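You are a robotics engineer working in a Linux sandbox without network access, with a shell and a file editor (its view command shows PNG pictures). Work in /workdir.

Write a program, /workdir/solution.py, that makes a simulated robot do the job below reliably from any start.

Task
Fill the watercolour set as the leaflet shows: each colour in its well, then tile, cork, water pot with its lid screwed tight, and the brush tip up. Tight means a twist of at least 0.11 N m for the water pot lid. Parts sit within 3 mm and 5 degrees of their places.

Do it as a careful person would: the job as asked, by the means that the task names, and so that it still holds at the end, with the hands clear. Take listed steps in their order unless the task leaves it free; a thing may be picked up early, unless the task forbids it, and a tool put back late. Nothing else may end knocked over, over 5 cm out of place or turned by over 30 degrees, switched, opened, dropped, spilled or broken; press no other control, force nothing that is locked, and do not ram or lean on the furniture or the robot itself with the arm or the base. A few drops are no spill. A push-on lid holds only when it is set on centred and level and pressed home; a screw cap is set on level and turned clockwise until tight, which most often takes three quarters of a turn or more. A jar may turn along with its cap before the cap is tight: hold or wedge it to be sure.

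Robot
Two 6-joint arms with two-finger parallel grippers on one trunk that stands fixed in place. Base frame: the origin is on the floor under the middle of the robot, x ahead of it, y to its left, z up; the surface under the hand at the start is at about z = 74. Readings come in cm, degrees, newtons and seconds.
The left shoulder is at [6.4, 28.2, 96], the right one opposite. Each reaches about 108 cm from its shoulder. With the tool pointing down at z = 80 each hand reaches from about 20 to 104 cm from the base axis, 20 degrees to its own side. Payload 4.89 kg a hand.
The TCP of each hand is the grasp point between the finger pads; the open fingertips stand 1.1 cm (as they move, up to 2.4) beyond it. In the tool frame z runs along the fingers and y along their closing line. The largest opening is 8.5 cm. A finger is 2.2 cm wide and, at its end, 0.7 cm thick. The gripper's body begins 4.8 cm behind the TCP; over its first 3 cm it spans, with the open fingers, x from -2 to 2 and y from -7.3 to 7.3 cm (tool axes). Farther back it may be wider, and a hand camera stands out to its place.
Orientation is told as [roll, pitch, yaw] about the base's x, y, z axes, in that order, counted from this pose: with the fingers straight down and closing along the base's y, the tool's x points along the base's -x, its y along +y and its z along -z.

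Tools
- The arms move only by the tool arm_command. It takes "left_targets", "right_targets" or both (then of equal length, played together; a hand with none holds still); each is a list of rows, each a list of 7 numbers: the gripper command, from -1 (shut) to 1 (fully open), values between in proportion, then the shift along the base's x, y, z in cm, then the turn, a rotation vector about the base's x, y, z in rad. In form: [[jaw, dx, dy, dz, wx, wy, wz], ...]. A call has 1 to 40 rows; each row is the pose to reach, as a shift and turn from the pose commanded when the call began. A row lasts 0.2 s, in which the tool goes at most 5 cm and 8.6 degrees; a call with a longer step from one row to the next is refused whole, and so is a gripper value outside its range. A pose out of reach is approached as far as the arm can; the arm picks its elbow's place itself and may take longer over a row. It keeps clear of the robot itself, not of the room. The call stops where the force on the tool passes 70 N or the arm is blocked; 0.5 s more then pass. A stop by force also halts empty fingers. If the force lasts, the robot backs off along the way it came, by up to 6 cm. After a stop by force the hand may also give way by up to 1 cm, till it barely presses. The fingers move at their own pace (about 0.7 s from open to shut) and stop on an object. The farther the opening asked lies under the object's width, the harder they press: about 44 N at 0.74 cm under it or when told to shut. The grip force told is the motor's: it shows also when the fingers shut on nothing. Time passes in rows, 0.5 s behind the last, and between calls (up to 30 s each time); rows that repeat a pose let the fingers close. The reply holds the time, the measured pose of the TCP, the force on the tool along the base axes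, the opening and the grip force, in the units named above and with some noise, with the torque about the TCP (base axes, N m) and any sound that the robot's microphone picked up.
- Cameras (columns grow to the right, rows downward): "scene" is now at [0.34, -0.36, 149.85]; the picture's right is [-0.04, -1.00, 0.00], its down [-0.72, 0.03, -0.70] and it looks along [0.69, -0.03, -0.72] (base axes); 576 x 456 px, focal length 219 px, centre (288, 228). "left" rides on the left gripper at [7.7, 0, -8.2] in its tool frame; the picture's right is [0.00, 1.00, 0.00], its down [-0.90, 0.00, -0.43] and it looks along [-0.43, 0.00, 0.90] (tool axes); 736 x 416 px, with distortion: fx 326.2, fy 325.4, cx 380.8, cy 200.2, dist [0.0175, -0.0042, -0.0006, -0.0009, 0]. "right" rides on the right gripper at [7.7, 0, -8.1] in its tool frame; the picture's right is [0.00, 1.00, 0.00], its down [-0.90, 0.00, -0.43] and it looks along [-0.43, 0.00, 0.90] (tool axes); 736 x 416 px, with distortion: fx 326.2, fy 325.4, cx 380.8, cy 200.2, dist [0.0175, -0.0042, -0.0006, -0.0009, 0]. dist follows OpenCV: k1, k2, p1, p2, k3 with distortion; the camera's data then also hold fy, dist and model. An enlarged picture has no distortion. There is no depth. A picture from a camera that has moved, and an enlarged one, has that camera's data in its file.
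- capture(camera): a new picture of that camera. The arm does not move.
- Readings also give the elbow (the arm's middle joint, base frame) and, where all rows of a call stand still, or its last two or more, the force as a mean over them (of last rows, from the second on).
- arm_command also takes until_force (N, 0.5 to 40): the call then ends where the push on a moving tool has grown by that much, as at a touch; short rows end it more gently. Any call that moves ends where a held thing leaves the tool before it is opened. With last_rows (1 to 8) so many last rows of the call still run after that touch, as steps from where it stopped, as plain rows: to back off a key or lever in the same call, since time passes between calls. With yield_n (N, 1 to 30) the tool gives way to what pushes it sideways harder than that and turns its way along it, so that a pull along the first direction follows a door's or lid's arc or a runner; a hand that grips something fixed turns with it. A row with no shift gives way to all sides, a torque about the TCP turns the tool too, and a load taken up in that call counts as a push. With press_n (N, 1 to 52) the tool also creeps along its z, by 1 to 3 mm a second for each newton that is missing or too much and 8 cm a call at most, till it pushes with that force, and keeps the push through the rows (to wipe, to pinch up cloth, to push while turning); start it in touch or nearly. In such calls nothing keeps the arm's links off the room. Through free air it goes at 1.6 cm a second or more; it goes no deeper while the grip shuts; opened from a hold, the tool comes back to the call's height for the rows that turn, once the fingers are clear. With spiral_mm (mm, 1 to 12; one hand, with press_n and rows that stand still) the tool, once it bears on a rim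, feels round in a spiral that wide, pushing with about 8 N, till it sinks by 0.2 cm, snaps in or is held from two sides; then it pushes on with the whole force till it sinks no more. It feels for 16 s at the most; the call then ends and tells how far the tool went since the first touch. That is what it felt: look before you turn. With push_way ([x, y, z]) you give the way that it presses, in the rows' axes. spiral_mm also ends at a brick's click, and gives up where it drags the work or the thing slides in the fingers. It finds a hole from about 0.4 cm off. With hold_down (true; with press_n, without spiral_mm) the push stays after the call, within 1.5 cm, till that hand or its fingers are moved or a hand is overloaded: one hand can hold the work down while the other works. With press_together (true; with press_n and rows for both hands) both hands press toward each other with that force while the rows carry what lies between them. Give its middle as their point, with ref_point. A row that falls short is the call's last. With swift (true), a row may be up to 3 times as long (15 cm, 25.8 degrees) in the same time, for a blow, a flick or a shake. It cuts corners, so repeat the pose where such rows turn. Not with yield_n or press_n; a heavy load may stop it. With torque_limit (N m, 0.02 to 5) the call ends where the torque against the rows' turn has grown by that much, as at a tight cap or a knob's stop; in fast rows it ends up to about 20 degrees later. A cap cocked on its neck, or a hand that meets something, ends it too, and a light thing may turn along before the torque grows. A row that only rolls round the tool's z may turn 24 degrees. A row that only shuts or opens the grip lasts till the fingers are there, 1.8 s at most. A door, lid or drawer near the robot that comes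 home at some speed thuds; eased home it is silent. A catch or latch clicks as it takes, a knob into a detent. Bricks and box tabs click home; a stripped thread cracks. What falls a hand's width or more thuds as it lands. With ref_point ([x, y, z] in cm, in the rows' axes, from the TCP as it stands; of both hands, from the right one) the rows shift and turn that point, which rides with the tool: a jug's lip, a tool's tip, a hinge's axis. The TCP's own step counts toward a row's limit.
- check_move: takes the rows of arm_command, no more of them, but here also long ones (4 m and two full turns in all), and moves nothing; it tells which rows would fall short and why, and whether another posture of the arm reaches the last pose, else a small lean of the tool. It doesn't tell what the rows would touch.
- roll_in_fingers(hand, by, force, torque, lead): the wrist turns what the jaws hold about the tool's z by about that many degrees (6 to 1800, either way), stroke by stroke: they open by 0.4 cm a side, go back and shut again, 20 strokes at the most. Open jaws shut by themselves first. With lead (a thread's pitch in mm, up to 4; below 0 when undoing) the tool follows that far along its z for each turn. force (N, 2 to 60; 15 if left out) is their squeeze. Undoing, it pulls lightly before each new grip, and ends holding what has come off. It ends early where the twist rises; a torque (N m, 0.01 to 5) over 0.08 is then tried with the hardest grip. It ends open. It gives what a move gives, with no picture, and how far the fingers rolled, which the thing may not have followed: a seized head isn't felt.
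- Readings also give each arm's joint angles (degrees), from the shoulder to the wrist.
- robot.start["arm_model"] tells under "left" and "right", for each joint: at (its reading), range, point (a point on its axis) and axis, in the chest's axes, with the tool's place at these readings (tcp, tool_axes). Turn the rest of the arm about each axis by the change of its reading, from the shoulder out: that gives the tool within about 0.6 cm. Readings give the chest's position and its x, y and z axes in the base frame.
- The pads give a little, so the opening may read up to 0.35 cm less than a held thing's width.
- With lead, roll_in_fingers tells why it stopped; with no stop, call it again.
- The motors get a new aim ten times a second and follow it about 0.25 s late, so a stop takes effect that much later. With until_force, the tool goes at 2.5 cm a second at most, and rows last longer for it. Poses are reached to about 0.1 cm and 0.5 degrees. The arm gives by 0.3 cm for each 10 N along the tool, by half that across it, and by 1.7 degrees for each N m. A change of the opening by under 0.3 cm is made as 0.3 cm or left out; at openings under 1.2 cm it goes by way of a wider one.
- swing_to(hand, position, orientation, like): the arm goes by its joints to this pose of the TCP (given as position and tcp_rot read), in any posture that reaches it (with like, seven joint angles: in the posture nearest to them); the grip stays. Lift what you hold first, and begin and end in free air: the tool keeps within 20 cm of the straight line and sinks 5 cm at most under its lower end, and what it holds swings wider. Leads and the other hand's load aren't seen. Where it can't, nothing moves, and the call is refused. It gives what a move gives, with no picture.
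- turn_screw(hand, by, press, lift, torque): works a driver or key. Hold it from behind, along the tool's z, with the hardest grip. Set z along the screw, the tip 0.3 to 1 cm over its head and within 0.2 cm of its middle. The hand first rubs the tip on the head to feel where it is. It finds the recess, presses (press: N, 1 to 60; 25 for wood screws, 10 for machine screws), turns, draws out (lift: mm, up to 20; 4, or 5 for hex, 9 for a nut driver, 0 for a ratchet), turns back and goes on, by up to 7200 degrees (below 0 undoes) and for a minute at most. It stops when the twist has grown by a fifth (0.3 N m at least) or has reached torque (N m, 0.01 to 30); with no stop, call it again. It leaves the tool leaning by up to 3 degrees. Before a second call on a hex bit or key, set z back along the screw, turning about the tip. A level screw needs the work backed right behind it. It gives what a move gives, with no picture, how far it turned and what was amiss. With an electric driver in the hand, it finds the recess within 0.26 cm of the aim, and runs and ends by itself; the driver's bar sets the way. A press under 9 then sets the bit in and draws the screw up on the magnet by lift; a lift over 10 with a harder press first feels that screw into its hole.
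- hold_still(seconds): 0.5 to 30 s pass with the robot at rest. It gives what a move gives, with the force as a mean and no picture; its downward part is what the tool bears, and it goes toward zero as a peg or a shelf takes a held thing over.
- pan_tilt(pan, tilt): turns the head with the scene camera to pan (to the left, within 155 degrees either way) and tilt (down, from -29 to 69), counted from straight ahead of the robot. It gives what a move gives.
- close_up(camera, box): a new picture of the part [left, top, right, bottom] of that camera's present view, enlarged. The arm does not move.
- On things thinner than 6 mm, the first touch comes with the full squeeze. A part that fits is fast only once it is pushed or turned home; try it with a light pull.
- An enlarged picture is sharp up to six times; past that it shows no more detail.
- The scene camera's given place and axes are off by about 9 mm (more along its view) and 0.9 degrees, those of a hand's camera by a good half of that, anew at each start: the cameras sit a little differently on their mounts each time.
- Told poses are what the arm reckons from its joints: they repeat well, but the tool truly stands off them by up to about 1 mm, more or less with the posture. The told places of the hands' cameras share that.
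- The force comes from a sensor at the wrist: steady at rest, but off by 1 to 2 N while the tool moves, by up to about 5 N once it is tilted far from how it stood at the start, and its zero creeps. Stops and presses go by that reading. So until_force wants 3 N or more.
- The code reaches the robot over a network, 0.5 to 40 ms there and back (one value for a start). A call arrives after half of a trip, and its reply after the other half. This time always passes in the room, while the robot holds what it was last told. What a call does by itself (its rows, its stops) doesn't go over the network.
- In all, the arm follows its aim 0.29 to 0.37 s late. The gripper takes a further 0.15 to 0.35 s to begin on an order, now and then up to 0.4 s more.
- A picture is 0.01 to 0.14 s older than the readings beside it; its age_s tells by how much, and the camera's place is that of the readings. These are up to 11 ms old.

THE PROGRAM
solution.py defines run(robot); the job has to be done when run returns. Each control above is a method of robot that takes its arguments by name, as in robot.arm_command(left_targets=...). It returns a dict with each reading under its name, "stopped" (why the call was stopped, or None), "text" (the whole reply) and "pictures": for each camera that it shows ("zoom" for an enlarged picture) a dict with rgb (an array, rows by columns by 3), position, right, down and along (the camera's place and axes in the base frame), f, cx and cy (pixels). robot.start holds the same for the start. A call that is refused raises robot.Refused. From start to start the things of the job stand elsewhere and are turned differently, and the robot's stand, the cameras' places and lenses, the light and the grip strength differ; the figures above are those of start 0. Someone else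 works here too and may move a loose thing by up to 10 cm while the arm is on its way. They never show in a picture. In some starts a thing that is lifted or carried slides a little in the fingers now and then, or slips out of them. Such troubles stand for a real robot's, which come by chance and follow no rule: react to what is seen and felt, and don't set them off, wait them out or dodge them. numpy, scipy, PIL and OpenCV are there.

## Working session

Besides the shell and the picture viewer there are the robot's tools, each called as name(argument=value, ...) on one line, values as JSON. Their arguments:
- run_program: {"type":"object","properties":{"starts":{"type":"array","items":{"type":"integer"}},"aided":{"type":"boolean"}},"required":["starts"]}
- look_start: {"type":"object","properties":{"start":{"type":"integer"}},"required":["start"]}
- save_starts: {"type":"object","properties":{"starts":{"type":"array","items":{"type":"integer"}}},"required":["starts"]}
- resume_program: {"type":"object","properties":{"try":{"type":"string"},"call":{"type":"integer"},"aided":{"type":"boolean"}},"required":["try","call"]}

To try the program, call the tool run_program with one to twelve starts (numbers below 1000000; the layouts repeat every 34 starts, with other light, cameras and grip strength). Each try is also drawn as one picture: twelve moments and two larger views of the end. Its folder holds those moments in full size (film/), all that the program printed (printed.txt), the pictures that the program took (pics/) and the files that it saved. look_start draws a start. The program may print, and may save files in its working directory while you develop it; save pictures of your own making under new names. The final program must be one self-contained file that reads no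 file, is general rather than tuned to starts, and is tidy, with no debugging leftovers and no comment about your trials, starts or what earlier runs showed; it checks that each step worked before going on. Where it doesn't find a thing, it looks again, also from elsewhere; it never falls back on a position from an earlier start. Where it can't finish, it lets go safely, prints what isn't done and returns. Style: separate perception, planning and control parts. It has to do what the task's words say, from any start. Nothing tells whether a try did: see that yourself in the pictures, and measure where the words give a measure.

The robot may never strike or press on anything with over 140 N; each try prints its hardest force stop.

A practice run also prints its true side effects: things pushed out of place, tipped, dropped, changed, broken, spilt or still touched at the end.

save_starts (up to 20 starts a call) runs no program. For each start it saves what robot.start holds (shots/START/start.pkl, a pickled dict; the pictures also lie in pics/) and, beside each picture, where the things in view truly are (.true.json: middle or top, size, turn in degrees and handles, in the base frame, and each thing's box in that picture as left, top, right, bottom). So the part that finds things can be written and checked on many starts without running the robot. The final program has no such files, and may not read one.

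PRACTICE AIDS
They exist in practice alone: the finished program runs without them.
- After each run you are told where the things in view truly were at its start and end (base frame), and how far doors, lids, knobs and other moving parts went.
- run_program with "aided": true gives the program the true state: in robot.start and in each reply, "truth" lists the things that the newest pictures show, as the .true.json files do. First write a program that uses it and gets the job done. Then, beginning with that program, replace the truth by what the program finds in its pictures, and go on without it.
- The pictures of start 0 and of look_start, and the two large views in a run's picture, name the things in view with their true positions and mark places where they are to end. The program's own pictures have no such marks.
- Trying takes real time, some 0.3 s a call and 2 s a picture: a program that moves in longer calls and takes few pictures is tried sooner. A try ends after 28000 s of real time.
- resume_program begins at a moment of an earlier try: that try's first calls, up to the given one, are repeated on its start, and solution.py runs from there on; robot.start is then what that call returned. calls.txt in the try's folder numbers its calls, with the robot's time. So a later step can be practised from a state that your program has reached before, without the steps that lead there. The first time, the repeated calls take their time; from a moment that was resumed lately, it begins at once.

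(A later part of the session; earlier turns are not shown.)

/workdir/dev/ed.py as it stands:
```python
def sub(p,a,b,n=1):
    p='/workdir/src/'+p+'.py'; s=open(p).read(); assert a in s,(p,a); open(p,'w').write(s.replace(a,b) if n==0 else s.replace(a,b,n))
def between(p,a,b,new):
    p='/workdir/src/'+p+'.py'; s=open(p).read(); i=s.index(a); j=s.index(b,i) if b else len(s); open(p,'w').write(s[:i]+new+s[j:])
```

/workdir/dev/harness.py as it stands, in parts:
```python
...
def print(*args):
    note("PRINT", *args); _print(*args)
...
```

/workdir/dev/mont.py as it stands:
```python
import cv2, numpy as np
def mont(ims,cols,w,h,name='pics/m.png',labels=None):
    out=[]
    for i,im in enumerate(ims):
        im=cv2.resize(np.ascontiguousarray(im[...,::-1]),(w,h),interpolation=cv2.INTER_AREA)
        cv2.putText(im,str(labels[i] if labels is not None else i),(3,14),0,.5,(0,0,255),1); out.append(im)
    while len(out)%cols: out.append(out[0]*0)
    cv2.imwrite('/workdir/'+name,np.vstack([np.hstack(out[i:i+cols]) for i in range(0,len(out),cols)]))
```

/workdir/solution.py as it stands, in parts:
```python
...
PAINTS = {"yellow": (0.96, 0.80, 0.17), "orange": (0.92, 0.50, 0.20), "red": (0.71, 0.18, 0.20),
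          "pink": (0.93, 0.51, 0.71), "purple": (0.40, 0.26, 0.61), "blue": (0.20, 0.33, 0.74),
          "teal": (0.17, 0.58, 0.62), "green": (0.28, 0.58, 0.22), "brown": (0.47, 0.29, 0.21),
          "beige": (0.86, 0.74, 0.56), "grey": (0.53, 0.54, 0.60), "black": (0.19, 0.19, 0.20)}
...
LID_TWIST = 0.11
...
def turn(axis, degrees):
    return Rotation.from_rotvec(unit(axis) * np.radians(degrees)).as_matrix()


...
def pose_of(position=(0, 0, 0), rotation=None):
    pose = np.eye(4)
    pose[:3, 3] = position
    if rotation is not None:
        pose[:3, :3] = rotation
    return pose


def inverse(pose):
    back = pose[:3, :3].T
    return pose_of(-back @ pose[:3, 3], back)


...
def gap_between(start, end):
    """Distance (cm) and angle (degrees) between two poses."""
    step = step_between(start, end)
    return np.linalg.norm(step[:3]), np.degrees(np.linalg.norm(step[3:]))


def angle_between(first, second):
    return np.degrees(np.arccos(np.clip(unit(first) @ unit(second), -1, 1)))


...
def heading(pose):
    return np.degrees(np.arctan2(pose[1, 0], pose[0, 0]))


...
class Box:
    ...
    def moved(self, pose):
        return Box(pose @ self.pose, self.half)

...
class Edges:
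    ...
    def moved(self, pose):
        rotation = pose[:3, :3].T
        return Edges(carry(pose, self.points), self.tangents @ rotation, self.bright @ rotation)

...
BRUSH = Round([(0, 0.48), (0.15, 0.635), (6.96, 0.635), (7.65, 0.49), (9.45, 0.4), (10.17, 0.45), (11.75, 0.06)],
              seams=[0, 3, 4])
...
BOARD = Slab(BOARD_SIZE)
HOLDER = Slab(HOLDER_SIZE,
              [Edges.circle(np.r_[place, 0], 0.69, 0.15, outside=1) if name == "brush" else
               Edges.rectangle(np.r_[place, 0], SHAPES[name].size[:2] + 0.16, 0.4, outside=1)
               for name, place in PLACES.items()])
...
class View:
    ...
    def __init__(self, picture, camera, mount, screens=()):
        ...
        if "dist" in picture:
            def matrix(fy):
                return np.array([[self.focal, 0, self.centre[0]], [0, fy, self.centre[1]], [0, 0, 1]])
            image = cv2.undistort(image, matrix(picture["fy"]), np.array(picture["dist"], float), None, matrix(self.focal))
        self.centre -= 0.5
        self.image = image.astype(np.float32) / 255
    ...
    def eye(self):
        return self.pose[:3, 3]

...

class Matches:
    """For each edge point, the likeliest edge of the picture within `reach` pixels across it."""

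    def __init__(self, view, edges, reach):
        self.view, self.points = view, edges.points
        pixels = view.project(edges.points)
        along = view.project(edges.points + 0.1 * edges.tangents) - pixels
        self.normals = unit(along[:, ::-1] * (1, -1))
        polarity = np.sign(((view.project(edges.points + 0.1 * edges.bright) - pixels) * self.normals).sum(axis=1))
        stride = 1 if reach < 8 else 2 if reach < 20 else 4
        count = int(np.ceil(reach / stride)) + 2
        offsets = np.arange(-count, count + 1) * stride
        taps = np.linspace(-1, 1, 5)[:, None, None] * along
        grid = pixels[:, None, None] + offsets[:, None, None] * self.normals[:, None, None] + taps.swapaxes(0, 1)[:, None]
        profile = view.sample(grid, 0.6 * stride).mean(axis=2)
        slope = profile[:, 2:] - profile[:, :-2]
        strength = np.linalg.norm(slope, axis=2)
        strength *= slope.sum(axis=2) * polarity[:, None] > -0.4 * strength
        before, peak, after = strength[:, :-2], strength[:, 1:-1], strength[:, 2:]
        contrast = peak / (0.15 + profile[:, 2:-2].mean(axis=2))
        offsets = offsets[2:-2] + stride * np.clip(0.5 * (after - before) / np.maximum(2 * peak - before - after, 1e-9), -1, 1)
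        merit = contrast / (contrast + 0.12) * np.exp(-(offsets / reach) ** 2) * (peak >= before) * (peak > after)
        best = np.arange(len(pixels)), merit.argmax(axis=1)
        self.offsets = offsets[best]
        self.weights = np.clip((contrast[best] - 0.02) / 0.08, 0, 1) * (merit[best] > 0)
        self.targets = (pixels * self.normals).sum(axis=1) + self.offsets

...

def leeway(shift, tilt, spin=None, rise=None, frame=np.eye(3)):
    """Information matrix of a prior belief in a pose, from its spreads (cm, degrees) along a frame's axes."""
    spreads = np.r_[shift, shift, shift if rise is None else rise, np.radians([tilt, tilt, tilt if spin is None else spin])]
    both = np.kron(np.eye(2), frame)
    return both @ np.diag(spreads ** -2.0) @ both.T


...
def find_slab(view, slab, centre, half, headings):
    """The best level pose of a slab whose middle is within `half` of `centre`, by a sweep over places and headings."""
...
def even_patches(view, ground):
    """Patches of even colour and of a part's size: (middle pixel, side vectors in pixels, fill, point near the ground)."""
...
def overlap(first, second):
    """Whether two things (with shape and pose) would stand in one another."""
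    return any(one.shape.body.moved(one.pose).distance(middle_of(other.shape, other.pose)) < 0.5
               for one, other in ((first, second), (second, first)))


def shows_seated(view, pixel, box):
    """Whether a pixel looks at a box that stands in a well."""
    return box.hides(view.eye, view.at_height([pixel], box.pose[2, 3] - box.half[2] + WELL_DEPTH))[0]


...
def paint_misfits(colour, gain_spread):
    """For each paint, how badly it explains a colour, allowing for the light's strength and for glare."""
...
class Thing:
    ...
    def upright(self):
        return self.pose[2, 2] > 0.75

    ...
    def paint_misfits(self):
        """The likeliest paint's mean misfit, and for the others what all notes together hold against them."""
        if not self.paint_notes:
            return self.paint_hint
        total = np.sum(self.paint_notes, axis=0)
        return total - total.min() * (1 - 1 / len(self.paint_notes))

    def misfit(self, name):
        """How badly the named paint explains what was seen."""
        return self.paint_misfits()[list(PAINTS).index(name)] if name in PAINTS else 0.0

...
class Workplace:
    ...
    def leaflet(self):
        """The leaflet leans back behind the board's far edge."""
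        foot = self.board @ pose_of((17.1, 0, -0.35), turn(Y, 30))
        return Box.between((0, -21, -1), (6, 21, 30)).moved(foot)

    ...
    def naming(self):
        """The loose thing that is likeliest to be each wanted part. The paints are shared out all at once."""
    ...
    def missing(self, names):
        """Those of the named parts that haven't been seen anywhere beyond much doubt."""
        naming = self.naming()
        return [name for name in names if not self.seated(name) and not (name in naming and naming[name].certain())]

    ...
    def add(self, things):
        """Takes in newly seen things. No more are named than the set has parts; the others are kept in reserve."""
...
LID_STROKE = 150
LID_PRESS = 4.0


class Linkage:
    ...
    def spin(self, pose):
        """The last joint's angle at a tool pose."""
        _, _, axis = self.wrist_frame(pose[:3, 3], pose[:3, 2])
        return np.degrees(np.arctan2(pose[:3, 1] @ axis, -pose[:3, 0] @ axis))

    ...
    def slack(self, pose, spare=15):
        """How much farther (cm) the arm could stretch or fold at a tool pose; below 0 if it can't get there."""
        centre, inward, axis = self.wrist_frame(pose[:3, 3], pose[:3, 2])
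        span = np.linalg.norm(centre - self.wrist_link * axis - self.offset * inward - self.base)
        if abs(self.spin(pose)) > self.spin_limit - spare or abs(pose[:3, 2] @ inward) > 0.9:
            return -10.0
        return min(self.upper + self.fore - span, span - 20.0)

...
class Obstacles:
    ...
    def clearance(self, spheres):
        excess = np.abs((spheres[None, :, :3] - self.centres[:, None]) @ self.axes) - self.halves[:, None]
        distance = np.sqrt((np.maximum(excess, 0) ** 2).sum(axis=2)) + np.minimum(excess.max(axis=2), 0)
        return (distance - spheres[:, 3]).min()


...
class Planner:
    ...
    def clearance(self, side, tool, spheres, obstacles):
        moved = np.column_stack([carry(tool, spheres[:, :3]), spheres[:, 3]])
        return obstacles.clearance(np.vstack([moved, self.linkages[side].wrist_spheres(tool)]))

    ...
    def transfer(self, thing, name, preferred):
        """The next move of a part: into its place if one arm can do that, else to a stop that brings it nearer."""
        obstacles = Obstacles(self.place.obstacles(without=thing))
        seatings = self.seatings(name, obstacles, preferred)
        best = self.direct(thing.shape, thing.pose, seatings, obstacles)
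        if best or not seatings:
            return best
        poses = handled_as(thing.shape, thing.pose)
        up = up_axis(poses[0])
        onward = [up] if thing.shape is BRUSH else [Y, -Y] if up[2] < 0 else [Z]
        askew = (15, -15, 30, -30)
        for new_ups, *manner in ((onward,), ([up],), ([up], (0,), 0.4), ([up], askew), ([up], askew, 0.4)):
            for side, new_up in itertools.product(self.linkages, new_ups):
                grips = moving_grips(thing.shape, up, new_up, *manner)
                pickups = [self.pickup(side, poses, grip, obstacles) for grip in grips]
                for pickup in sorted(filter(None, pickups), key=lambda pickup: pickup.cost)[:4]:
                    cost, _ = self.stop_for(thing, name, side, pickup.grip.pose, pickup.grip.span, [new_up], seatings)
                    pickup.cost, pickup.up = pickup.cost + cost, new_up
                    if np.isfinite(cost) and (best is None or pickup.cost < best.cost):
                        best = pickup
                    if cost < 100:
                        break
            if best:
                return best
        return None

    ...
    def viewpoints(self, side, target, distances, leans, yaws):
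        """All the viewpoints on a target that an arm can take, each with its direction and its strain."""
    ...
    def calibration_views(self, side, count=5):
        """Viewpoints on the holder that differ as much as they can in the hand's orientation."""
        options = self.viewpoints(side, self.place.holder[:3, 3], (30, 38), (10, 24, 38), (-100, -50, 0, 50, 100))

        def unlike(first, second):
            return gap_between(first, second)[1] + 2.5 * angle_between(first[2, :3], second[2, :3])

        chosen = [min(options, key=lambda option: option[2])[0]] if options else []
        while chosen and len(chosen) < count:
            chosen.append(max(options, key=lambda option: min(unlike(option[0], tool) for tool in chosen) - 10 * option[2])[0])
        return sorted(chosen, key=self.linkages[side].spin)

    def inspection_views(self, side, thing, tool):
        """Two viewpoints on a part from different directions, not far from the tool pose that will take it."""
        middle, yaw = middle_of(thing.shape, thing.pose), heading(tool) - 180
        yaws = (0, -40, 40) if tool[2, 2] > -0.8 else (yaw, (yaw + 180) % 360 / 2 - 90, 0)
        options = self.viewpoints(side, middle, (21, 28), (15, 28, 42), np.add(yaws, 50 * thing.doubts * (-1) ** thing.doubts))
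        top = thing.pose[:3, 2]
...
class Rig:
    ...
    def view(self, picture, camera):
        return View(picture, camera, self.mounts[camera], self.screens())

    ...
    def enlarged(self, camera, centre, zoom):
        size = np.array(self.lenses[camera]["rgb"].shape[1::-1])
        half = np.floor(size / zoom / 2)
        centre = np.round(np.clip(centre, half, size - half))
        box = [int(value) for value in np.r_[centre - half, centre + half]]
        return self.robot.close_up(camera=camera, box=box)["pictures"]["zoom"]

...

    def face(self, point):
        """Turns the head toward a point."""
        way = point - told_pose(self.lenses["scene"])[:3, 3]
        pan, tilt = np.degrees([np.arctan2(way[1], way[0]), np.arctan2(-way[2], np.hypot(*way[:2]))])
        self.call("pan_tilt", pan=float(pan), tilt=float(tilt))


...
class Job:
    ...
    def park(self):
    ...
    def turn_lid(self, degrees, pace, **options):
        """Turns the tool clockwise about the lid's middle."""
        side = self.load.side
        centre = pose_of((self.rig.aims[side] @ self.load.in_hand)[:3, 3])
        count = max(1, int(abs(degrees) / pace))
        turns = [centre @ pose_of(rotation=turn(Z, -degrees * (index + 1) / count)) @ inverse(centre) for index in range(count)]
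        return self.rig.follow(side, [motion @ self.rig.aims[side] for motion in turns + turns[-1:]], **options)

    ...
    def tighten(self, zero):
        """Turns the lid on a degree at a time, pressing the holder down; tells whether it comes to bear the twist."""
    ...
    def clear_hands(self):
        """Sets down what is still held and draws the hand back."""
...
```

```bash
cd /workdir && sed -n 300,560p src/h_job.py
```

```text
        place = self.place
        screens = [box.grown(0.25) for thing in place.things for box in thing.boxes()
                   if not thing.seated_as and np.linalg.norm(thing.pose[:3, 3] - place.holder[:3, 3]) < 28]
        fit = follow_slab(place.filled_holder(), place.holder, view, screens)
        note("holder", fit.supports, step_between(place.holder, fit.pose))
        if fit.support < 0.5:
            raise Setback("the holder isn't where it was")
        place.move_holder(fit.pose)

    def sight(self):
        """Measures the held part and its place in one picture."""
        load, place = self.load, self.place
        view = self.rig.look(load.side)
        if not self.measure_load(view):
            raise Setback("the part doesn't show in the fingers")
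        self.measure_holder(view)
        if load.name == "lid":
            pot = place.seated("pot")
            screens = [box.grown(0.15) for box in load.thing.boxes()] + place.screens_around(pot)
            fit = fit_pose(POT, pot.pose, [view], 0.15, leeway(0.1, 0.2, spin=1.0, rise=0.02), screens)
            note("pot", fit.supports, step_between(pot.pose, fit.pose))
            if fit.support < 0.4:
                raise Setback("the pot isn't where it was")
            pot.pose = fit.pose

    def tool_over_seat(self, spin, height):
        return self.load.tool_for(shifted(self.place.seat(self.load.name) @ spin, height * Z))

    def line_up(self, spin):
        """Holds the part over its seat, till a picture shows it nearly in line."""
        height = depth_of(self.load.name) + 1.0
        for _ in range(3):
            goal = self.tool_over_seat(spin, height)
            if gap_between(self.rig.tool(self.load.side), goal)[0] > 2.5:
                self.travel(self.load.side, goal)
            elif self.rig.move(self.load.side, [goal], stride=0.6):
                raise Setback("the part can't be lined up")
            self.sight()
            distance, angle = gap_between(goal, self.tool_over_seat(spin, height))
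            if distance < 0.2 and angle < 2.0:
                return

    def lower(self, spin):
        """Lowers the part by touch and tells whether it went in. On the rim it is pushed, then felt round with."""
        rig, side, depth = self.rig, self.load.side, depth_of(self.load.name)
        seated = self.tool_over_seat(spin, 0)

        def on_rim():
            self.check_hold()
            return rig.tool(side)[2, 3] - seated[2, 3] > min(0.6 * depth, 0.7)

        way = [shifted(seated, height * Z) for height in (depth + 0.6, -0.3)]
        rig.move(side, way, stride=0.12, settle=1, until_force=4.0)
        note("down", rig.force(side), step_between(seated, rig.tool(side)))
        for search in ({}, {"spiral_mm": 3.0}):
            if on_rim():
                rig.move(side, [], settle=15, press_n=8.0, push_way=[0.0, 0.0, -1.0], **search)
                note("spiral", search, rig.force(side), step_between(seated, rig.tool(side)))
        return not on_rim()

    def insert(self):
        """Puts the held part into its place, or the lid over the neck."""
        spin = self.planner.seat_for(self.load)
        if spin is None:
            raise Setback("the grip doesn't suit the place")
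        for _ in range(3):
            self.line_up(spin)
            if self.lower(spin):
                return
            self.rig.lift(self.load.side, 0.8)
        raise Setback("the part doesn't go into its place")

    def check_seat(self, thing, name, side):
        """Looks whether a part that was let go of sits in its place."""
        place, view = self.place, self.rig.look(side)
        self.measure_holder(view)
        seat = nearest_likeness(thing.shape, place.seat(name), thing.pose)
        screens = place.screens_around(thing)
        held = fit_pose(thing.shape, seat, [view], 0.15, leeway(0.1, 0.3, spin=1.5, rise=0.03), screens)
        free = fit_pose(thing.shape, seat, [view], 0.5, leeway(0.4, 8.0), screens)
        fit = free if free.support > held.support + 0.15 else held
        thing.pose = nearest_likeness(thing.shape, fit.pose, seat)
        note("seated", name, held.support, free.support, step_between(seat, held.pose), step_between(seat, free.pose))
        if fit.support < 0.6 or not place.sits(thing, name):
            raise Setback("the part doesn't sit in its place")
        thing.seated_as = name

    # The lid

    def turn_lid(self, degrees, pace, **options):
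        """Turns the tool clockwise about the lid's middle."""
        side = self.load.side
        centre = pose_of((self.rig.aims[side] @ self.load.in_hand)[:3, 3])
        count = max(1, int(abs(degrees) / pace))
        turns = [centre @ pose_of(rotation=turn(Z, -degrees * (index + 1) / count)) @ inverse(centre) for index in range(count)]
        return self.rig.follow(side, [motion @ self.rig.aims[side] for motion in turns + turns[-1:]], **options)

    def regrip_lid(self):
        """Opens the fingers, turns the wrist back and takes the lid again, centred and at the same height."""
        rig, load = self.rig, self.load
        side, linkage = load.side, rig.linkages[load.side]
        lid = rig.tool(side) @ load.in_hand
        position = lid[:3, 3] + Z * (LID_GRIP_HEIGHT + 0.1 + fingertip(load.width))
        rig.set_jaws(side, load.width + 1.2)
        rig.move(side, [linkage.with_spin(position, -Z, -LID_STROKE)])
        rig.set_jaws(side, load.width - SQUEEZE)
        self.check_hold()
        load.in_hand = inverse(rig.tool(side)) @ lid

    def tighten(self, zero):
        """Turns the lid on a degree at a time, pressing the holder down; tells whether it comes to bear the twist."""
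        side = self.load.side
        for _ in range(12):
            self.turn_lid(1.0, 1.0, press_n=3 * LID_PRESS)
            note("twist", self.rig.twist(side) - zero, self.rig.force(side), self.rig.tool(side))
            if self.rig.twist(side) - zero > 1.9 * LID_TWIST:
                break
        self.rig.call("hold_still", seconds=0.5)
        note("held twist", self.rig.twist(side) - zero)
        return self.rig.twist(side) - zero > 1.4 * LID_TWIST

    def screw_lid(self):
        """Turns the lid clockwise under a light push, stroke by stroke, till it is tight."""
        rig, side = self.rig, self.load.side
        zero = rig.twist(side)
        for _ in range(24):
            room = LID_STROKE - rig.linkages[side].spin(rig.tool(side))
            if room < 20:
                self.regrip_lid()
                zero = rig.twist(side)
            elif self.turn_lid(min(room - 12, 115), 3.0, press_n=LID_PRESS, torque_limit=0.8 * LID_TWIST) and self.tighten(zero):
                return
            note("stroke", rig.tool(side), rig.force(side), rig.twist(side) - zero)
            self.check_hold()
        raise Setback("the lid doesn't get tight")

    # The whole job

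    def choose(self, name):
        """Finds and measures the named part: the thing, its next move and the pictures. None if it proves another."""
        place, planner = self.place, self.planner
        self.search([name])
        thing = place.naming().get(name)
        if thing is None:
            raise Setback("the part isn't in sight")
        transfer = planner.transfer(thing, name, self.working)
        side, tool = (transfer.side, transfer.tool) if transfer else planner.nearest_arm(thing)
        views = self.inspect(thing, side, tool)
        if views is None:
            raise Setback("the part isn't where it was seen")
        if place.naming().get(name) is not thing:
            return None
        rival = place.rival(name)
        if rival:
            note("PRINT rival", rival)
            self.inspect(rival, *planner.nearest_arm(rival))
            return None
        if thing.misfit(name) > 25 + 5 * thing.doubts:
            place.refute(thing)
            raise Setback("the pan doesn't show that paint")
        if name != "lid" and place.sits(thing, name):
            thing.seated_as = name
            return None
        transfer = planner.transfer(thing, name, side)
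        if transfer is None:
            raise Setback("no grip on the part is free")
        note("transfer", name, transfer.side, transfer.cost, transfer.opening, transfer.grip.width, transfer.tool, transfer.up, transfer.grip.skew)
        return thing, transfer, views

    def advance(self, name):
        """Brings the named part one move nearer to its place."""
        choice = self.choose(name)
        if choice is None:
            return
        thing, transfer, views = choice
        on_pot = name == "lid" and gap_between(thing.pose, self.place.seat(name))[0] < 0.7
        self.grasp(thing, name, transfer, views)
        if not on_pot:
            if self.rig.lift(transfer.side, 1.5):
                raise Setback("the part didn't come up")
            if transfer.up is not None:
                self.set_down([transfer.up])
                return
            self.insert()
        if name == "lid":
            self.screw_lid()
        self.let_go(RELEASE)
        self.check_seat(thing, name, transfer.side)

    def clear_hands(self):
        """Sets down what is still held and draws the hand back."""
        rig, load = self.rig, self.load
        if self.holding():
            if load.name == "lid" and gap_between(rig.tool(load.side) @ load.in_hand, self.place.seat("lid"))[0] < 0.6:
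                self.let_go(1.2)
            else:
                self.put_aside()
        if self.load:
            self.place.things.remove(load.thing)
            self.load, rig.held_width[load.side] = None, None
            rig.set_jaws(load.side, load.width + RELEASE)
        if self.working:
            rig.draw_back(self.working, 2.0)

    def undone(self):
        return [name for name in STEPS if not (self.place and self.place.seated(name))]

    def prepare(self):
        for _ in range(3):
            try:
                return self.start()
            except Setback as setback:
                print(f"{setback}; starting again")
        raise Setback("the set can't be made out")

    def fill(self):
        """Always works on the first step that isn't done, and looks over the whole set at the end."""
        self.prepare()
        tries = dict.fromkeys(STEPS, 0)
        while self.undone():
            name = self.undone()[0]
            tries[name] += 1
            if tries[name] > ATTEMPTS:
                raise Setback(f"{name} doesn't get into its place")
            try:
                self.advance(name)
                if not self.undone():
                    self.survey()
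            except Setback as setback:
                print(f"{name}: {setback}; looking again")
                self.setbacks += 1
                self.clear_hands()
                self.survey()


def run(robot):
    job = Job(robot)
    try:
        job.fill()
    except Setback as setback:
        print(f"Giving up: {setback}")
        job.clear_hands()
        job.park()
    print("Not done: " + ", ".join(job.undone()) if job.undone() else "The set is filled.")
```

```bash
cd /workdir && grep -h "twist\|stroke" runs/017_start41/notes.txt | cut -c1-120 | tail -22; python3 dev/build.py final && awk 'length>120 {print FILENAME": "FNR": "length}' src/*.py | wc -l; awk 'length>120 && !/note\(/ {print FILENAME":"FNR": "$0}' src/*.py; python3 -m pyflakes solution.py 2>&1 | head; cat dev/build.py; head -c 900 runs/017_start41/calls.txt
```

```text
296: stroke <69.0,-18.6,82.4 h-160 z[0.0, -0.0, -1.0]> [-0.40 -1.40 3.20] -0.01
297: stroke <68.9,-18.5,82.3 h85 z[-0.0, 0.0, -1.0]> [0.50 -1.10 3.80] 0.00
298: stroke <69.0,-18.4,82.3 h51 z[-0.0, 0.0, -1.0]> [0.30 -0.60 3.40] 0.01
302: stroke <69.0,-18.5,82.3 h-21 z[-0.01, -0.0, -1.0]> [0.20 0.10 0.30] 0.00
303: stroke <69.0,-18.5,82.2 h-136 z[-0.0, 0.01, -1.0]> [-1.20 0.00 4.70] 0.02
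304: stroke <69.0,-18.5,82.1 h109 z[0.01, 0.0, -1.0]> [-0.50 -0.70 3.00] 0.02
306: twist 0.14 [-4.80 -0.70 17.00] <69.0,-18.5,82.0 h79 z[0.01, -0.0, -1.0]>
307: twist 0.11 [-3.30 -0.10 11.10] <69.1,-18.5,82.1 h79 z[0.01, -0.0, -1.0]>
308: twist 0.14 [-3.30 -1.00 11.10] <69.1,-18.5,82.1 h78 z[0.01, -0.0, -1.0]>
309: twist 0.14 [-3.00 -1.20 11.10] <69.1,-18.5,82.1 h77 z[0.01, -0.0, -1.0]>
310: twist 0.16 [-3.60 -0.80 13.00] <69.1,-18.5,82.0 h76 z[0.01, -0.0, -1.0]>
311: twist 0.15 [-3.10 -1.30 12.90] <69.1,-18.5,82.0 h75 z[0.01, -0.0, -1.0]>
312: twist 0.16 [-2.90 -0.80 11.00] <69.1,-18.5,82.0 h73 z[0.01, -0.0, -1.0]>
313: twist 0.16 [-3.50 -0.50 11.30] <69.1,-18.5,82.0 h73 z[0.01, -0.0, -1.0]>
314: twist 0.17 [-3.10 -0.90 11.70] <69.1,-18.5,82.0 h72 z[0.01, -0.0, -1.0]>
315: twist 0.18 [-3.20 -0.60 11.60] <69.1,-18.5,82.0 h71 z[0.01, -0.01, -1.0]>
316: twist 0.18 [-3.40 -1.20 11.00] <69.1,-18.5,82.0 h70 z[0.01, -0.01, -1.0]>
317: twist 0.18 [-3.80 -1.20 13.30] <69.1,-18.5,82.0 h69 z[0.01, -0.01, -1.0]>
318: held twist 0.16
34
src/d1_fit.py:16:             image = cv2.undistort(image, matrix(picture["fy"]), np.array(picture["dist"], float), None, matrix(self.focal))
src/d1_fit.py:85:         grid = pixels[:, None, None] + offsets[:, None, None] * self.normals[:, None, None] + taps.swapaxes(0, 1)[:, None]
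src/d1_fit.py:92:         offsets = offsets[2:-2] + stride * np.clip(0.5 * (after - before) / np.maximum(2 * peak - before - after, 1e-9), -1, 1)
src/d1_fit.py:118:     spreads = np.r_[shift, shift, shift if rise is None else rise, np.radians([tilt, tilt, tilt if spin is None else spin])]
src/d1_fit.py:163:     slides = [(0, 0)] + [turn(Z, angle + 120 * length)[:2, 0] * length for length in (0.25, 0.5) for angle in range(0, 360, 60)]
src/d2_detect.py:19:     field = np.dstack([(rows ** 2 - columns ** 2).sum(axis=2), 2 * (rows * columns).sum(axis=2)]) * (seen / energy)[..., None]
src/d2_detect.py:48:     """Patches of even colour and of a part's size: (middle pixel, side vectors in pixels, fill, point near the ground)."""
src/d2_detect.py:51:     image = cv2.GaussianBlur(cv2.resize(view.image, None, fx=shrink, fy=shrink, interpolation=cv2.INTER_AREA), (0, 0), 0.7)
src/d2_detect.py:197:     patches = [patch for patch in even_patches(view, ground) if not any(shows_seated(view, patch[0], box) for box in seated)]
src/d3_world.py:30:         misfits = np.minimum(paint_misfits(colour, 0.07), 25) if close else 0.6 * np.minimum(paint_misfits(colour, 0.12), 25)
src/d3_world.py:78:         return [box.moved(self.board) for box in [table, wall, BOARD.body] + brush_rest] + [self.leaflet()] + self.clutter
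src/d3_world.py:89:         tops = [thing.pose[2, 3] + thing.shape.height for thing in self.things if thing.seated_as and thing.shape is not BRUSH
src/d3_world.py:132:         return next((other for paint, other in naming.items() if name in PAINTS and paint in PAINTS and not other.inspected
src/d3_world.py:140:             same = [other for other in known if other.shape is thing.shape and not other.seated_as and overlap(thing, other)]
src/f_plan.py:73:         level = shape.body.pose[:3, 3] @ normal - np.abs(normal) @ shape.body.half + height + 1.05 * abs(across @ normal)
src/f_plan.py:157:         """The cost of working at a tool pose, coming along the tool and leaving upward; infinite if it can't be done."""
src/f_plan.py:168:         return angle_between(tool[:3, 2], -Z) / 12 + abs(linkage.spin(tool)) / 60 + 2 / slack + 4 * max(0, 0.3 - clearance)
src/f_plan.py:270:                 options.append((cost + (onward.cost if onward else 100) + np.linalg.norm(stop[:3, 3] - near) / 15, stop))
src/f_plan.py:313:                 found.append((tool, direction, tilt / 20 + abs(linkage.spin(tool)) / 90 + (distance - distances[0]) / 8))
src/f_plan.py:325:             chosen.append(max(options, key=lambda option: min(unlike(option[0], tool) for tool in chosen) - 10 * option[2])[0])
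src/f_plan.py:332:         options = self.viewpoints(side, middle, (21, 28), (15, 28, 42), np.add(yaws, 50 * thing.doubts * (-1) ** thing.doubts))
src/f_plan.py:365:             if all(linkage.slack(pose, spare=3) > 0.2 and self.clearance(side, pose, spheres, obstacles) > 0.6 for pose in poses):
src/g_rig.py:140:         centres = [np.linspace(low[axis] + piece[axis] / 2 - 1, high[axis] - piece[axis] / 2 + 1, counts[axis]) for axis in (0, 1)]
src/g_rig.py:148:             warped = cv2.warpAffine(part["rgb"], matrix, whole["rgb"].shape[1::-1], flags=cv2.INTER_CUBIC, borderMode=cv2.BORDER_REPLICATE)
src/g_rig.py:149:             covered = cv2.warpAffine(np.ones(part["rgb"].shape[:2], np.uint8), matrix, whole["rgb"].shape[1::-1], flags=cv2.INTER_NEAREST)
src/h_job.py:105:             rough = find_slab(view, HOLDER, place.holder[:3, 3], (13, 13), heading(place.holder) + np.arange(-45, 46, 3))
src/h_job.py:116:         board = find_slab(overview, BOARD, np.r_[place.board[:2, 3], level], (4, 4), heading(place.board) + np.arange(-3, 4)).pose
src/h_job.py:181:             doubtful = [thing for name, thing in place.naming().items() if name in place.missing(names) and thing.doubts < 2]
src/h_job.py:394:         turns = [centre @ pose_of(rotation=turn(Z, -degrees * (index + 1) / count)) @ inverse(centre) for index in range(count)]
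src/h_job.py:430:             elif self.turn_lid(min(room - 12, 115), 3.0, press_n=LID_PRESS, torque_limit=0.8 * LID_TWIST) and self.tighten(zero):
python3.13: No module named pyflakes
import sys,glob,re
src=''.join(open(f).read()+('\n' if not f.endswith('h_job.py') else '') for f in sorted(glob.glob('/workdir/src/*.py')))
if 'final' in sys.argv:
    src=re.sub(r'^ *note\(.*\)\n','',src,flags=re.M)
else:
    src+=''.join(open(f).read() for f in sys.argv[1:])+open('/workdir/dev/harness.py').read()
open('/workdir/solution.py','w').write(src)
1 2.3 s arm_command
2 5.4 s arm_command
3 6.6 s pan_tilt
4 6.7 s capture
5 6.7 s close_up
6 6.8 s close_up
7 9.4 s pan_tilt
8 9.4 s capture
9 9.5 s close_up
10 9.6 s close_up
11 9.7 s close_up
12 9.8 s close_up
13 9.8 s close_up
14 9.9 s close_up
15 16.2 s arm_command
16 16.2 s close_up
17 19.6 s arm_command
18 19.6 s close_up
19 23.5 s arm_command
20 23.6 s close_up
21 27.5 s arm_command
22 27.5 s close_up
23 30.3 s arm_command
24 30.3 s close_up
25 34.6 s arm_command
26 39.7 s arm_command
27 39.8 s close_up
28 42.3 s arm_command
29 42.3 s close_up
30 44.7 s arm_command
31 44.7 s close_up
32 48.8 s arm_command
33 48.9 s close_up
34 51.6 s arm_command
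35 51.6 s close_up
36 63.0 s arm_command
37 66.8 s arm_command
38 66.8 s close_up
39 69.9 s arm_command
40 69.9 s close_up
41 72.5 s arm_command
42 72.5 s close_up
43 75.5 s arm_command
44 77.4 s arm_command
45 78.9 s arm_command
46 82.8 s 
```

```bash
cd /workdir && for d in runs/01[0-7]_*; do echo -n "$d: "; grep -h ": twist\|held twist" $d/notes.txt 2>/dev/null | sed -E 's/^[0-9]+: twist ([-0-9.]+) \[[^ ]+ [^ ]+ ([-0-9.]+)\].* h(-?[0-9]+) .*/\1@\3/; s/^[0-9]+: held twist/ H/' | tr '\n' ' '; echo; done; tail -3 runs/017_start41/printed.txt; ls runs/017_start41
```

```text
runs/010_start34: 435: twist 0.07 <74.1,-13.1,82.1 h77 z[0.0, -0.0, -1.0]> 436: twist 0.12 <74.1,-13.1,82.1 h76 z[0.0, -0.0, -1.0]> 437: twist 0.13 <74.1,-13.1,82.1 h75 z[0.0, -0.0, -1.0]> 438: twist 0.13 <74.1,-13.1,82.1 h74 z[0.0, -0.0, -1.0]> 439: twist 0.15 <74.1,-13.1,82.1 h73 z[0.0, -0.0, -1.0]> 440: twist 0.17 <74.1,-13.1,82.1 h72 z[0.0, -0.0, -1.0]>  H 0.16 
runs/010_start42: 1179: twist 0.02 <68.3,-23.1,82.0 h78 z[0.0, 0.0, -1.0]> 1180: twist 0.11 <68.3,-23.1,82.0 h77 z[0.0, 0.0, -1.0]> 1181: twist 0.09 <68.3,-23.1,82.0 h76 z[0.0, 0.0, -1.0]> 1182: twist 0.10 <68.2,-23.1,82.0 h75 z[0.0, 0.0, -1.0]> 1183: twist 0.09 <68.2,-23.1,82.0 h74 z[0.0, 0.0, -1.0]> 1184: twist 0.14 <68.2,-23.1,82.0 h73 z[0.0, 0.0, -1.0]> 1185: twist 0.13 <68.2,-23.1,82.0 h72 z[0.0, 0.0, -1.0]> 1186: twist 0.13 <68.2,-23.1,82.0 h71 z[0.0, 0.0, -1.0]> 1187: twist 0.16 <68.2,-23.1,82.0 h70 z[0.01, 0.0, -1.0]> 1188: twist 0.18 <68.2,-23.1,82.0 h69 z[0.01, 0.0, -1.0]>  H 0.17 
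runs/011_start54: 0.09@80 0.11@80 0.13@79 0.14@78 0.15@77 0.14@76 0.15@75 0.16@74 0.16@73 0.17@72 0.18@71 0.19@70  H 0.18 
runs/011_start59: 0.11@77 0.10@77 0.11@76 0.10@75 0.15@74 0.15@72 0.15@72 0.17@70 0.17@70 0.18@69 0.18@68 0.20@67  H 0.20 
runs/012_start59: 
runs/013_start35: 0.14@76 0.14@75 0.14@74 0.18@73 0.18@72 0.19@71 0.20@70 0.19@69 0.20@68 0.23@67  H 0.23 
runs/013_start46: 0.12@61 0.15@60 0.14@59 0.13@58 0.15@57 0.15@56 0.19@56 0.18@54 0.20@53 0.21@53  H 0.20 
runs/013_start76: 0.11@76 0.12@75 0.12@75 0.13@73 0.14@72 0.15@71 0.14@70 0.17@69 0.17@69 0.18@67 0.19@67 0.20@65  H 0.19 
runs/014_start0: 
runs/015_start0: 0.13@78 0.14@77 0.15@76 0.16@75 0.16@74 0.17@72 0.17@72 0.19@71 0.20@70 0.20@69 0.21@68  H 0.21 
runs/015_start7: 
runs/016_start7: 0.07@84 0.12@83 0.16@82 0.15@81 0.16@80 0.16@79 0.17@78 0.18@77 0.18@76 0.18@75 0.18@74 0.20@73  H 0.17 
runs/017_start41: 0.14@79 0.11@79 0.14@78 0.14@77 0.16@76 0.15@75 0.16@73 0.16@73 0.17@72 0.18@71 0.18@70 0.18@69  H 0.16 
runs/017_start43: 0.09@77 0.12@76 0.13@75 0.14@74 0.14@73 0.15@72 0.16@71 0.17@70 0.18@69 0.18@68 0.20@67 0.19@66  H 0.20 
runs/017_start47: 0.09@79 0.12@78 0.13@77 0.13@76 0.12@75 0.12@74 0.13@73 0.14@72 0.15@71 0.17@70 0.19@69 0.18@68  H 0.17 
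The set is filled.
real 461 cpu 37
calls.txt
film
film.png
log.pkl
notes.txt
pics
printed.txt
solution.py
```

```bash
cd /workdir && cp -r src src_bak_017 && cat > /tmp/e1.py <<'EOF'
exec(open('/workdir/dev/ed.py').read())
sub('d1_fit','''            def matrix(fy):
                return np.array([[self.focal, 0, self.centre[0]], [0, fy, self.centre[1]], [0, 0, 1]])
            image = cv2.undistort(image, matrix(picture["fy"]), np.array(picture["dist"], float), None, matrix(self.focal))
''','''            told, square = (np.array([[self.focal, 0, self.centre[0]], [0, fy, self.centre[1]], [0, 0, 1]])
                            for fy in (picture["fy"], self.focal))
            image = cv2.undistort(image, told, np.array(picture["dist"], float), None, square)
''')
sub('d1_fit','''        taps = np.linspace(-1, 1, 5)[:, None, None] * along
        grid = pixels[:, None, None] + offsets[:, None, None] * self.normals[:, None, None] + taps.swapaxes(0, 1)[:, None]
''','''        taps = np.linspace(-1, 1, 5)[:, None] * along[:, None, None]
        grid = pixels[:, None, None] + offsets[:, None, None] * self.normals[:, None, None] + taps
''')
sub('d1_fit','''        offsets = offsets[2:-2] + stride * np.clip(0.5 * (after - before) / np.maximum(2 * peak - before - after, 1e-9), -1, 1)
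''','''        summit = 0.5 * (after - before) / np.maximum(2 * peak - before - after, 1e-9)
        offsets = offsets[2:-2] + stride * np.clip(summit, -1, 1)
''')
sub('d1_fit','''    spreads = np.r_[shift, shift, shift if rise is None else rise, np.radians([tilt, tilt, tilt if spin is None else spin])]
    both = np.kron(np.eye(2), frame)
    return both @ np.diag(spreads ** -2.0) @ both.T
''','''    spreads = np.r_[shift, shift, rise or shift, np.radians([tilt, tilt, spin or tilt])]
    return np.diag(spreads ** -2.0)
''')
sub('d1_fit','''def leeway(shift, tilt, spin=None, rise=None, frame=np.eye(3)):
    """Information matrix of a prior belief in a pose, from its spreads (cm, degrees) along a frame's axes."""''','''def leeway(shift, tilt, spin=None, rise=None):
    """Information matrix of a prior belief in a pose, from its spreads (cm, degrees)."""''')
sub('d1_fit','''    slides = [(0, 0)] + [turn(Z, angle + 120 * length)[:2, 0] * length for length in (0.25, 0.5) for angle in range(0, 360, 60)]
''','''    slides = [(0, 0)] + [turn(Z, angle + 120 * length)[:2, 0] * length
                         for length in (0.25, 0.5) for angle in range(0, 360, 60)]
''')
sub('d2_detect','''    field = np.dstack([(rows ** 2 - columns ** 2).sum(axis=2), 2 * (rows * columns).sum(axis=2)]) * (seen / energy)[..., None]
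''','''    field = np.dstack([(rows ** 2 - columns ** 2).sum(axis=2), 2 * (rows * columns).sum(axis=2)])
    field = field * (seen / energy)[..., None]
''')
sub('d2_detect','''    """Patches of even colour and of a part's size: (middle pixel, side vectors in pixels, fill, point near the ground)."""''','''    """Patches of even colour and of a part's size: (middle pixel, sides in pixels, fill, point near the ground)."""''')
sub('d2_detect','''    image = cv2.GaussianBlur(cv2.resize(view.image, None, fx=shrink, fy=shrink, interpolation=cv2.INTER_AREA), (0, 0), 0.7)
''','''    image = cv2.resize(view.image, None, fx=shrink, fy=shrink, interpolation=cv2.INTER_AREA)
    image = cv2.GaussianBlur(image, (0, 0), 0.7)
''')
sub('d2_detect','''    patches = [patch for patch in even_patches(view, ground) if not any(shows_seated(view, patch[0], box) for box in seated)]
''','''    patches = [patch for patch in even_patches(view, ground)
               if not any(shows_seated(view, patch[0], box) for box in seated)]
''')
sub('d3_world','''        misfits = np.minimum(paint_misfits(colour, 0.07), 25) if close else 0.6 * np.minimum(paint_misfits(colour, 0.12), 25)
''','''        weight, gain_spread = (1.0, 0.07) if close else (0.6, 0.12)
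        misfits = weight * np.minimum(paint_misfits(colour, gain_spread), 25)
''')
sub('d3_world','''        return [box.moved(self.board) for box in [table, wall, BOARD.body] + brush_rest] + [self.leaflet()] + self.clutter
''','''        fixed = [box.moved(self.board) for box in [table, wall, BOARD.body] + brush_rest]
        return fixed + [self.leaflet()] + self.clutter
''')
sub('d3_world','''        tops = [thing.pose[2, 3] + thing.shape.height for thing in self.things if thing.seated_as and thing.shape is not BRUSH
                and np.all(''','''        tops = [thing.pose[2, 3] + thing.shape.height for thing in self.things
                if thing.seated_as and thing.shape is not BRUSH
                and np.all(''')
sub('d3_world','''        return next((other for paint, other in naming.items() if name in PAINTS and paint in PAINTS and not other.inspected
                     and thing.misfit(paint) < thing.misfit(name) + 12 and thing.upright()), None)
''','''        if name not in PAINTS or not thing.upright():
            return None
        return next((other for paint, other in naming.items() if paint in PAINTS and not other.inspected
                     and thing.misfit(paint) < thing.misfit(name) + 12), None)
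''')
sub('d3_world','''            same = [other for other in known if other.shape is thing.shape and not other.seated_as and overlap(thing, other)]
''','''            same = [other for other in known
                    if other.shape is thing.shape and not other.seated_as and overlap(thing, other)]
''')
sub('f_plan','''        level = shape.body.pose[:3, 3] @ normal - np.abs(normal) @ shape.body.half + height + 1.05 * abs(across @ normal)
        tips = tips + normal * (level - tips @ normal)
''','''        face = shape.body.pose[:3, 3] @ normal - np.abs(normal) @ shape.body.half
        tips = tips + normal * (face + height + 1.05 * abs(across @ normal) - tips @ normal)
''')
sub('f_plan','''        """The cost of working at a tool pose, coming along the tool and leaving upward; infinite if it can't be done."""''','''        """The cost of working at a tool pose, coming along the tool and leaving upward; infinite if impossible."""''')
sub('f_plan','''        return angle_between(tool[:3, 2], -Z) / 12 + abs(linkage.spin(tool)) / 60 + 2 / slack + 4 * max(0, 0.3 - clearance)
''','''        posture = angle_between(tool[:3, 2], -Z) / 12 + abs(linkage.spin(tool)) / 60 + 2 / slack
        return posture + 4 * max(0, 0.3 - clearance)
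''')
sub('f_plan','''                options.append((cost + (onward.cost if onward else 100) + np.linalg.norm(stop[:3, 3] - near) / 15, stop))
''','''                detour = np.linalg.norm(stop[:3, 3] - near) / 15
                options.append((cost + (onward.cost if onward else DEAD_END) + detour, stop))
''')
sub('f_plan','if cost < 100:','if cost < DEAD_END:')
sub('e_kin','LID_PRESS = 4.0\n','LID_PRESS = 4.0\nDEAD_END = 100.0\n')
sub('f_plan','''                found.append((tool, direction, tilt / 20 + abs(linkage.spin(tool)) / 90 + (distance - distances[0]) / 8))
''','''                strain = tilt / 20 + abs(linkage.spin(tool)) / 90 + (distance - distances[0]) / 8
                found.append((tool, direction, strain))
''')
sub('f_plan','''        def unlike(first, second):
            return gap_between(first, second)[1] + 2.5 * angle_between(first[2, :3], second[2, :3])

        chosen = [min(options, key=lambda option: option[2])[0]] if options else []
        while chosen and len(chosen) < count:
            chosen.append(max(options, key=lambda option: min(unlike(option[0], tool) for tool in chosen) - 10 * option[2])[0])
''','''        chosen = [min(options, key=lambda option: option[2])[0]] if options else []

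        def novelty(option):
            tool, _, strain = option
            return min(gap_between(tool, other)[1] + 2.5 * angle_between(tool[2, :3], other[2, :3])
                       for other in chosen) - 10 * strain

        while chosen and len(chosen) < count:
            chosen.append(max(options, key=novelty)[0])
''')
sub('f_plan','''(-100, -50, 0, 50, 100))

        chosen''','''(-100, -50, 0, 50, 100))
        chosen''')
sub('f_plan','''        options = self.viewpoints(side, middle, (21, 28), (15, 28, 42), np.add(yaws, 50 * thing.doubts * (-1) ** thing.doubts))
''','''        yaws = np.add(yaws, 50 * thing.doubts * (-1) ** thing.doubts)
        options = self.viewpoints(side, middle, (21, 28), (15, 28, 42), yaws)
''')
sub('f_plan','''            if all(linkage.slack(pose, spare=3) > 0.2 and self.clearance(side, pose, spheres, obstacles) > 0.6 for pose in poses):
''','''            if all(linkage.slack(pose, spare=3) > 0.2 and self.clearance(side, pose, spheres, obstacles) > 0.6
                   for pose in poses):
''')
between('g_rig','''        centres = [np.linspace(low[axis]''','''    def face(self''','''        centres = map(np.linspace, low + piece / 2 - 1, high - piece / 2 + 1, counts)
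        width, height = ((high - low) * zoom).astype(int).tolist()
        whole = dict(lens, f=lens["f"] * zoom, cx=(lens["cx"] - low[0]) * zoom, cy=(lens["cy"] - low[1]) * zoom,
                     rgb=np.zeros((height, width, 3), np.uint8))
        for centre in itertools.product(*centres):
            paste(self.enlarged("scene", np.array(centre), zoom), whole)
        return self.view(whole, "scene")

''')
sub('d1_fit','''class Matches:''','''def paste(part, whole):
    """Copies a picture into a wider one that is taken from the same place."""
    scale, size = whole["f"] / part["f"], whole["rgb"].shape[1::-1]
    shift = [whole[key] - 0.5 - scale * (part[key] - 0.5) for key in ("cx", "cy")]
    matrix = np.column_stack([scale * np.eye(2), shift])
    warped = cv2.warpAffine(part["rgb"], matrix, size, flags=cv2.INTER_CUBIC, borderMode=cv2.BORDER_REPLICATE)
    covered = cv2.warpAffine(np.ones(part["rgb"].shape[:2], np.uint8), matrix, size, flags=cv2.INTER_NEAREST) > 0
    whole["rgb"][covered] = warped[covered]


class Matches:''')
sub('h_job','''            rough = find_slab(view, HOLDER, place.holder[:3, 3], (13, 13), heading(place.holder) + np.arange(-45, 46, 3))
''','''            headings = heading(place.holder) + np.arange(-45, 46, 3)
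            rough = find_slab(view, HOLDER, place.holder[:3, 3], (13, 13), headings)
''')
sub('h_job','''        board = find_slab(overview, BOARD, np.r_[place.board[:2, 3], level], (4, 4), heading(place.board) + np.arange(-3, 4)).pose
''','''        headings = heading(place.board) + np.arange(-3, 4)
        board = find_slab(overview, BOARD, np.r_[place.board[:2, 3], level], (4, 4), headings).pose
''')
sub('h_job','''            doubtful = [thing for name, thing in place.naming().items() if name in place.missing(names) and thing.doubts < 2]
''','''            missing = place.missing(names)
            doubtful = [thing for name, thing in place.naming().items() if name in missing and thing.doubts < 2]
''')
sub('h_job','''        turns = [centre @ pose_of(rotation=turn(Z, -degrees * (index + 1) / count)) @ inverse(centre) for index in range(count)]
''','''        turns = [centre @ pose_of(rotation=turn(Z, -angle)) @ inverse(centre)
                 for angle in np.linspace(0, degrees, count + 1)[1:]]
''')
sub('h_job','''            elif self.turn_lid(min(room - 12, 115), 3.0, press_n=LID_PRESS, torque_limit=0.8 * LID_TWIST) and self.tighten(zero):
                return
''','''            else:
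                snug = self.turn_lid(min(room - 12, 115), 3.0, press_n=LID_PRESS, torque_limit=0.8 * LID_TWIST)
                if snug and self.tighten(zero):
                    return
''')
sub('h_job','for _ in range(12):\n            self.turn_lid','for _ in range(18):\n            self.turn_lid')
sub('h_job','''        job.clear_hands()
        job.park()
''','''        job.retire()
''')
sub('h_job','''    def undone(self):''','''    def retire(self):
        """Lets go of what is held and takes the hand out of the way, as far as the robot can."""
        for step in (self.clear_hands, self.park):
            try:
                step()
            except Setback as setback:
                print(f"While letting go: {setback}")

    def undone(self):''')
EOF
python3 /tmp/e1.py && grep -n "frame=" src/*.py; python3 dev/build.py final && awk 'length>120' solution.py | wc -l; cat dev/replay.py | head -60; cat dev/harness.py
```

```text
0
"""load(run): a fake robot that replays a logged try. python dev/replay.py runs/NNN replays with the present src."""
import sys,glob,pickle,cv2,numpy as np
sys.path.insert(0,'/workdir/dev')
from mont import *
def source(ns,d='src'):
    for f in sorted(glob.glob(f'/workdir/{d}/*.py'))+['/workdir/dev/harness.py']: exec(compile(open(f).read(),f,'exec'),ns)
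class End(BaseException): pass
class Fake:
    class Refused(Exception): pass
    def __init__(s,run,until=10**9):
        run=glob.glob(f'/workdir/runs/{int(run):03d}_*')[0] if str(run).isdigit() else run
        s.log=pickle.load(open(run+'/log.pkl','rb')); s.until=until
        files=sorted((f for f in glob.glob(run+'/pics/*.png') if not f.split('/')[-1].startswith('000')),key=lambda f:int(f.split('/')[-1].split('_')[0]))
        n=sum(len(c[2]['pictures']) for c in s.log['calls'] if isinstance(c[2],dict)); files=files[len(files)-n:] if len(files)>n else files
        s.files={}
        for i,(name,kw,r) in enumerate(s.log['calls']):
            for c in (r['pictures'] if isinstance(r,dict) else ()): s.files[i,c]=files.pop(0) if files else None
        s.start=s.log['start']; s.n=0
        for c,p in s.start['pictures'].items(): p['rgb']=cv2.imread(f'{run}/pics/000_{c}.png')[...,::-1].copy()
    def reply(s,i):
        r=dict(s.log['calls'][i][2]); r['pictures']={c:dict(p,rgb=cv2.imread(s.files[i,c])[...,::-1].copy()) for c,p in r['pictures'].items()}
        return r
    def image(s,n):
        "picture of call number n (1-based)"
        return list(s.reply(n-1)['pictures'].values())[0]['rgb']
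    def __getattr__(s,name):
        def call(**kw):
            if s.n>=min(s.until,len(s.log['calls'])): raise End('end')
            nm,k,r=s.log['calls'][s.n]
            if nm!=name: raise End(f'diverged at {s.n+1}: {name} for {nm}')
            s.n+=1
            if isinstance(r,str): raise s.Refused(r)
            return s.reply(s.n-1)
        return call
if __name__=='__main__':
    ns={'ECHO':True}; source(ns)
    try: ns['_run'](ns['_Recorder'](Fake(sys.argv[1],int(sys.argv[2]) if len(sys.argv)>2 else 10**9)))
    except End as e: print(e)

# ---- development harness (not part of the final program) ----
import pickle, time, traceback
_LOG = dict(calls=[], notes=[])
_OUT = []
_KIND = {id(v): k for k, v in dict(pan=PAN, tile=TILE, cork=CORK, pot=POT, lid=LID, brush=BRUSH).items()}
def _fmt(a):
    if isinstance(a, Thing):
        m = middle_of(a.shape, a.pose)
        return f"{_KIND[id(a.shape)]}({m[0]:.2f},{m[1]:.2f},{m[2]:.2f} h{heading(a.pose):.0f} t{angle_between(a.pose[:3,2],Z):.0f})"
    if isinstance(a, np.ndarray):
        if a.shape == (4, 4):
            return f"<{a[0,3]:.1f},{a[1,3]:.1f},{a[2,3]:.1f} h{heading(a):.0f} z{a[:3,2].round(2).tolist()}>"
        if a.shape == (6,):
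            return "[" + " ".join(f"{x*10:.1f}" for x in a[:3]) + "mm " + " ".join(f"{x:.1f}" for x in np.degrees(a[3:])) + "d]"
        return "[" + " ".join(f"{x:.2f}" for x in a.ravel()) + "]"
    if isinstance(a, (list, tuple)):
        return "[" + " ".join(_fmt(x) for x in a) + "]"
    if isinstance(a, (float, np.floating)):
        return f"{a:.2f}"
    return str(a)
def note(*args):
    line = f"{len(_LOG['calls'])}: " + " ".join(_fmt(a) for a in args)
    _OUT.append(line)
    if globals().get("ECHO"): _print(line)
_print = print
def print(*args):
    note("PRINT", *args); _print(*args)
class _Recorder:
    def __init__(self, robot):
        self._r = robot; self.Refused = robot.Refused; self.start = robot.start
        _LOG['start'] = self._strip(robot.start)
    def _strip(self, reply):
        out = {k: v for k, v in reply.items() if k != 'pictures'}
        out['pictures'] = {c: {k: v for k, v in p.items() if k != 'rgb'} for c, p in reply.get('pictures', {}).items()}
        return out
    def __getattr__(self, name):
        def call(**kw):
            if len(_LOG['calls']) > globals().get('MAX_CALLS', 750): raise RuntimeError('dev abort')
            try:
                reply = getattr(self._r, name)(**kw)
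            except self._r.Refused as e:
                _LOG['calls'].append((name, kw, str(e))); note("REFUSED", name, e); raise
            _LOG['calls'].append((name, kw, self._strip(reply)))
            extra = [l for l in reply['text'].split('\n') if not any(l.startswith(p) for p in ('clock', 'left_', 'right_', 'chest', 'head', 'left joints', 'right joints'))]
            if name not in ('capture', 'close_up') and extra: note("  text", name, " | ".join(extra))
            return reply
        return call
_run = run
def run(robot):
    t = time.time()
    try:
        (globals().get("experiment") or _run)(_Recorder(robot))
    except Exception:
        note(traceback.format_exc()); _print(traceback.format_exc()[-600:])
    finally:
        _print("real", round(time.time() - t), "cpu", round(time.process_time()))
        pickle.dump(_LOG, open("log.pkl", "wb")); open("notes.txt", "w").write("\n".join(_OUT) + "\n")
```

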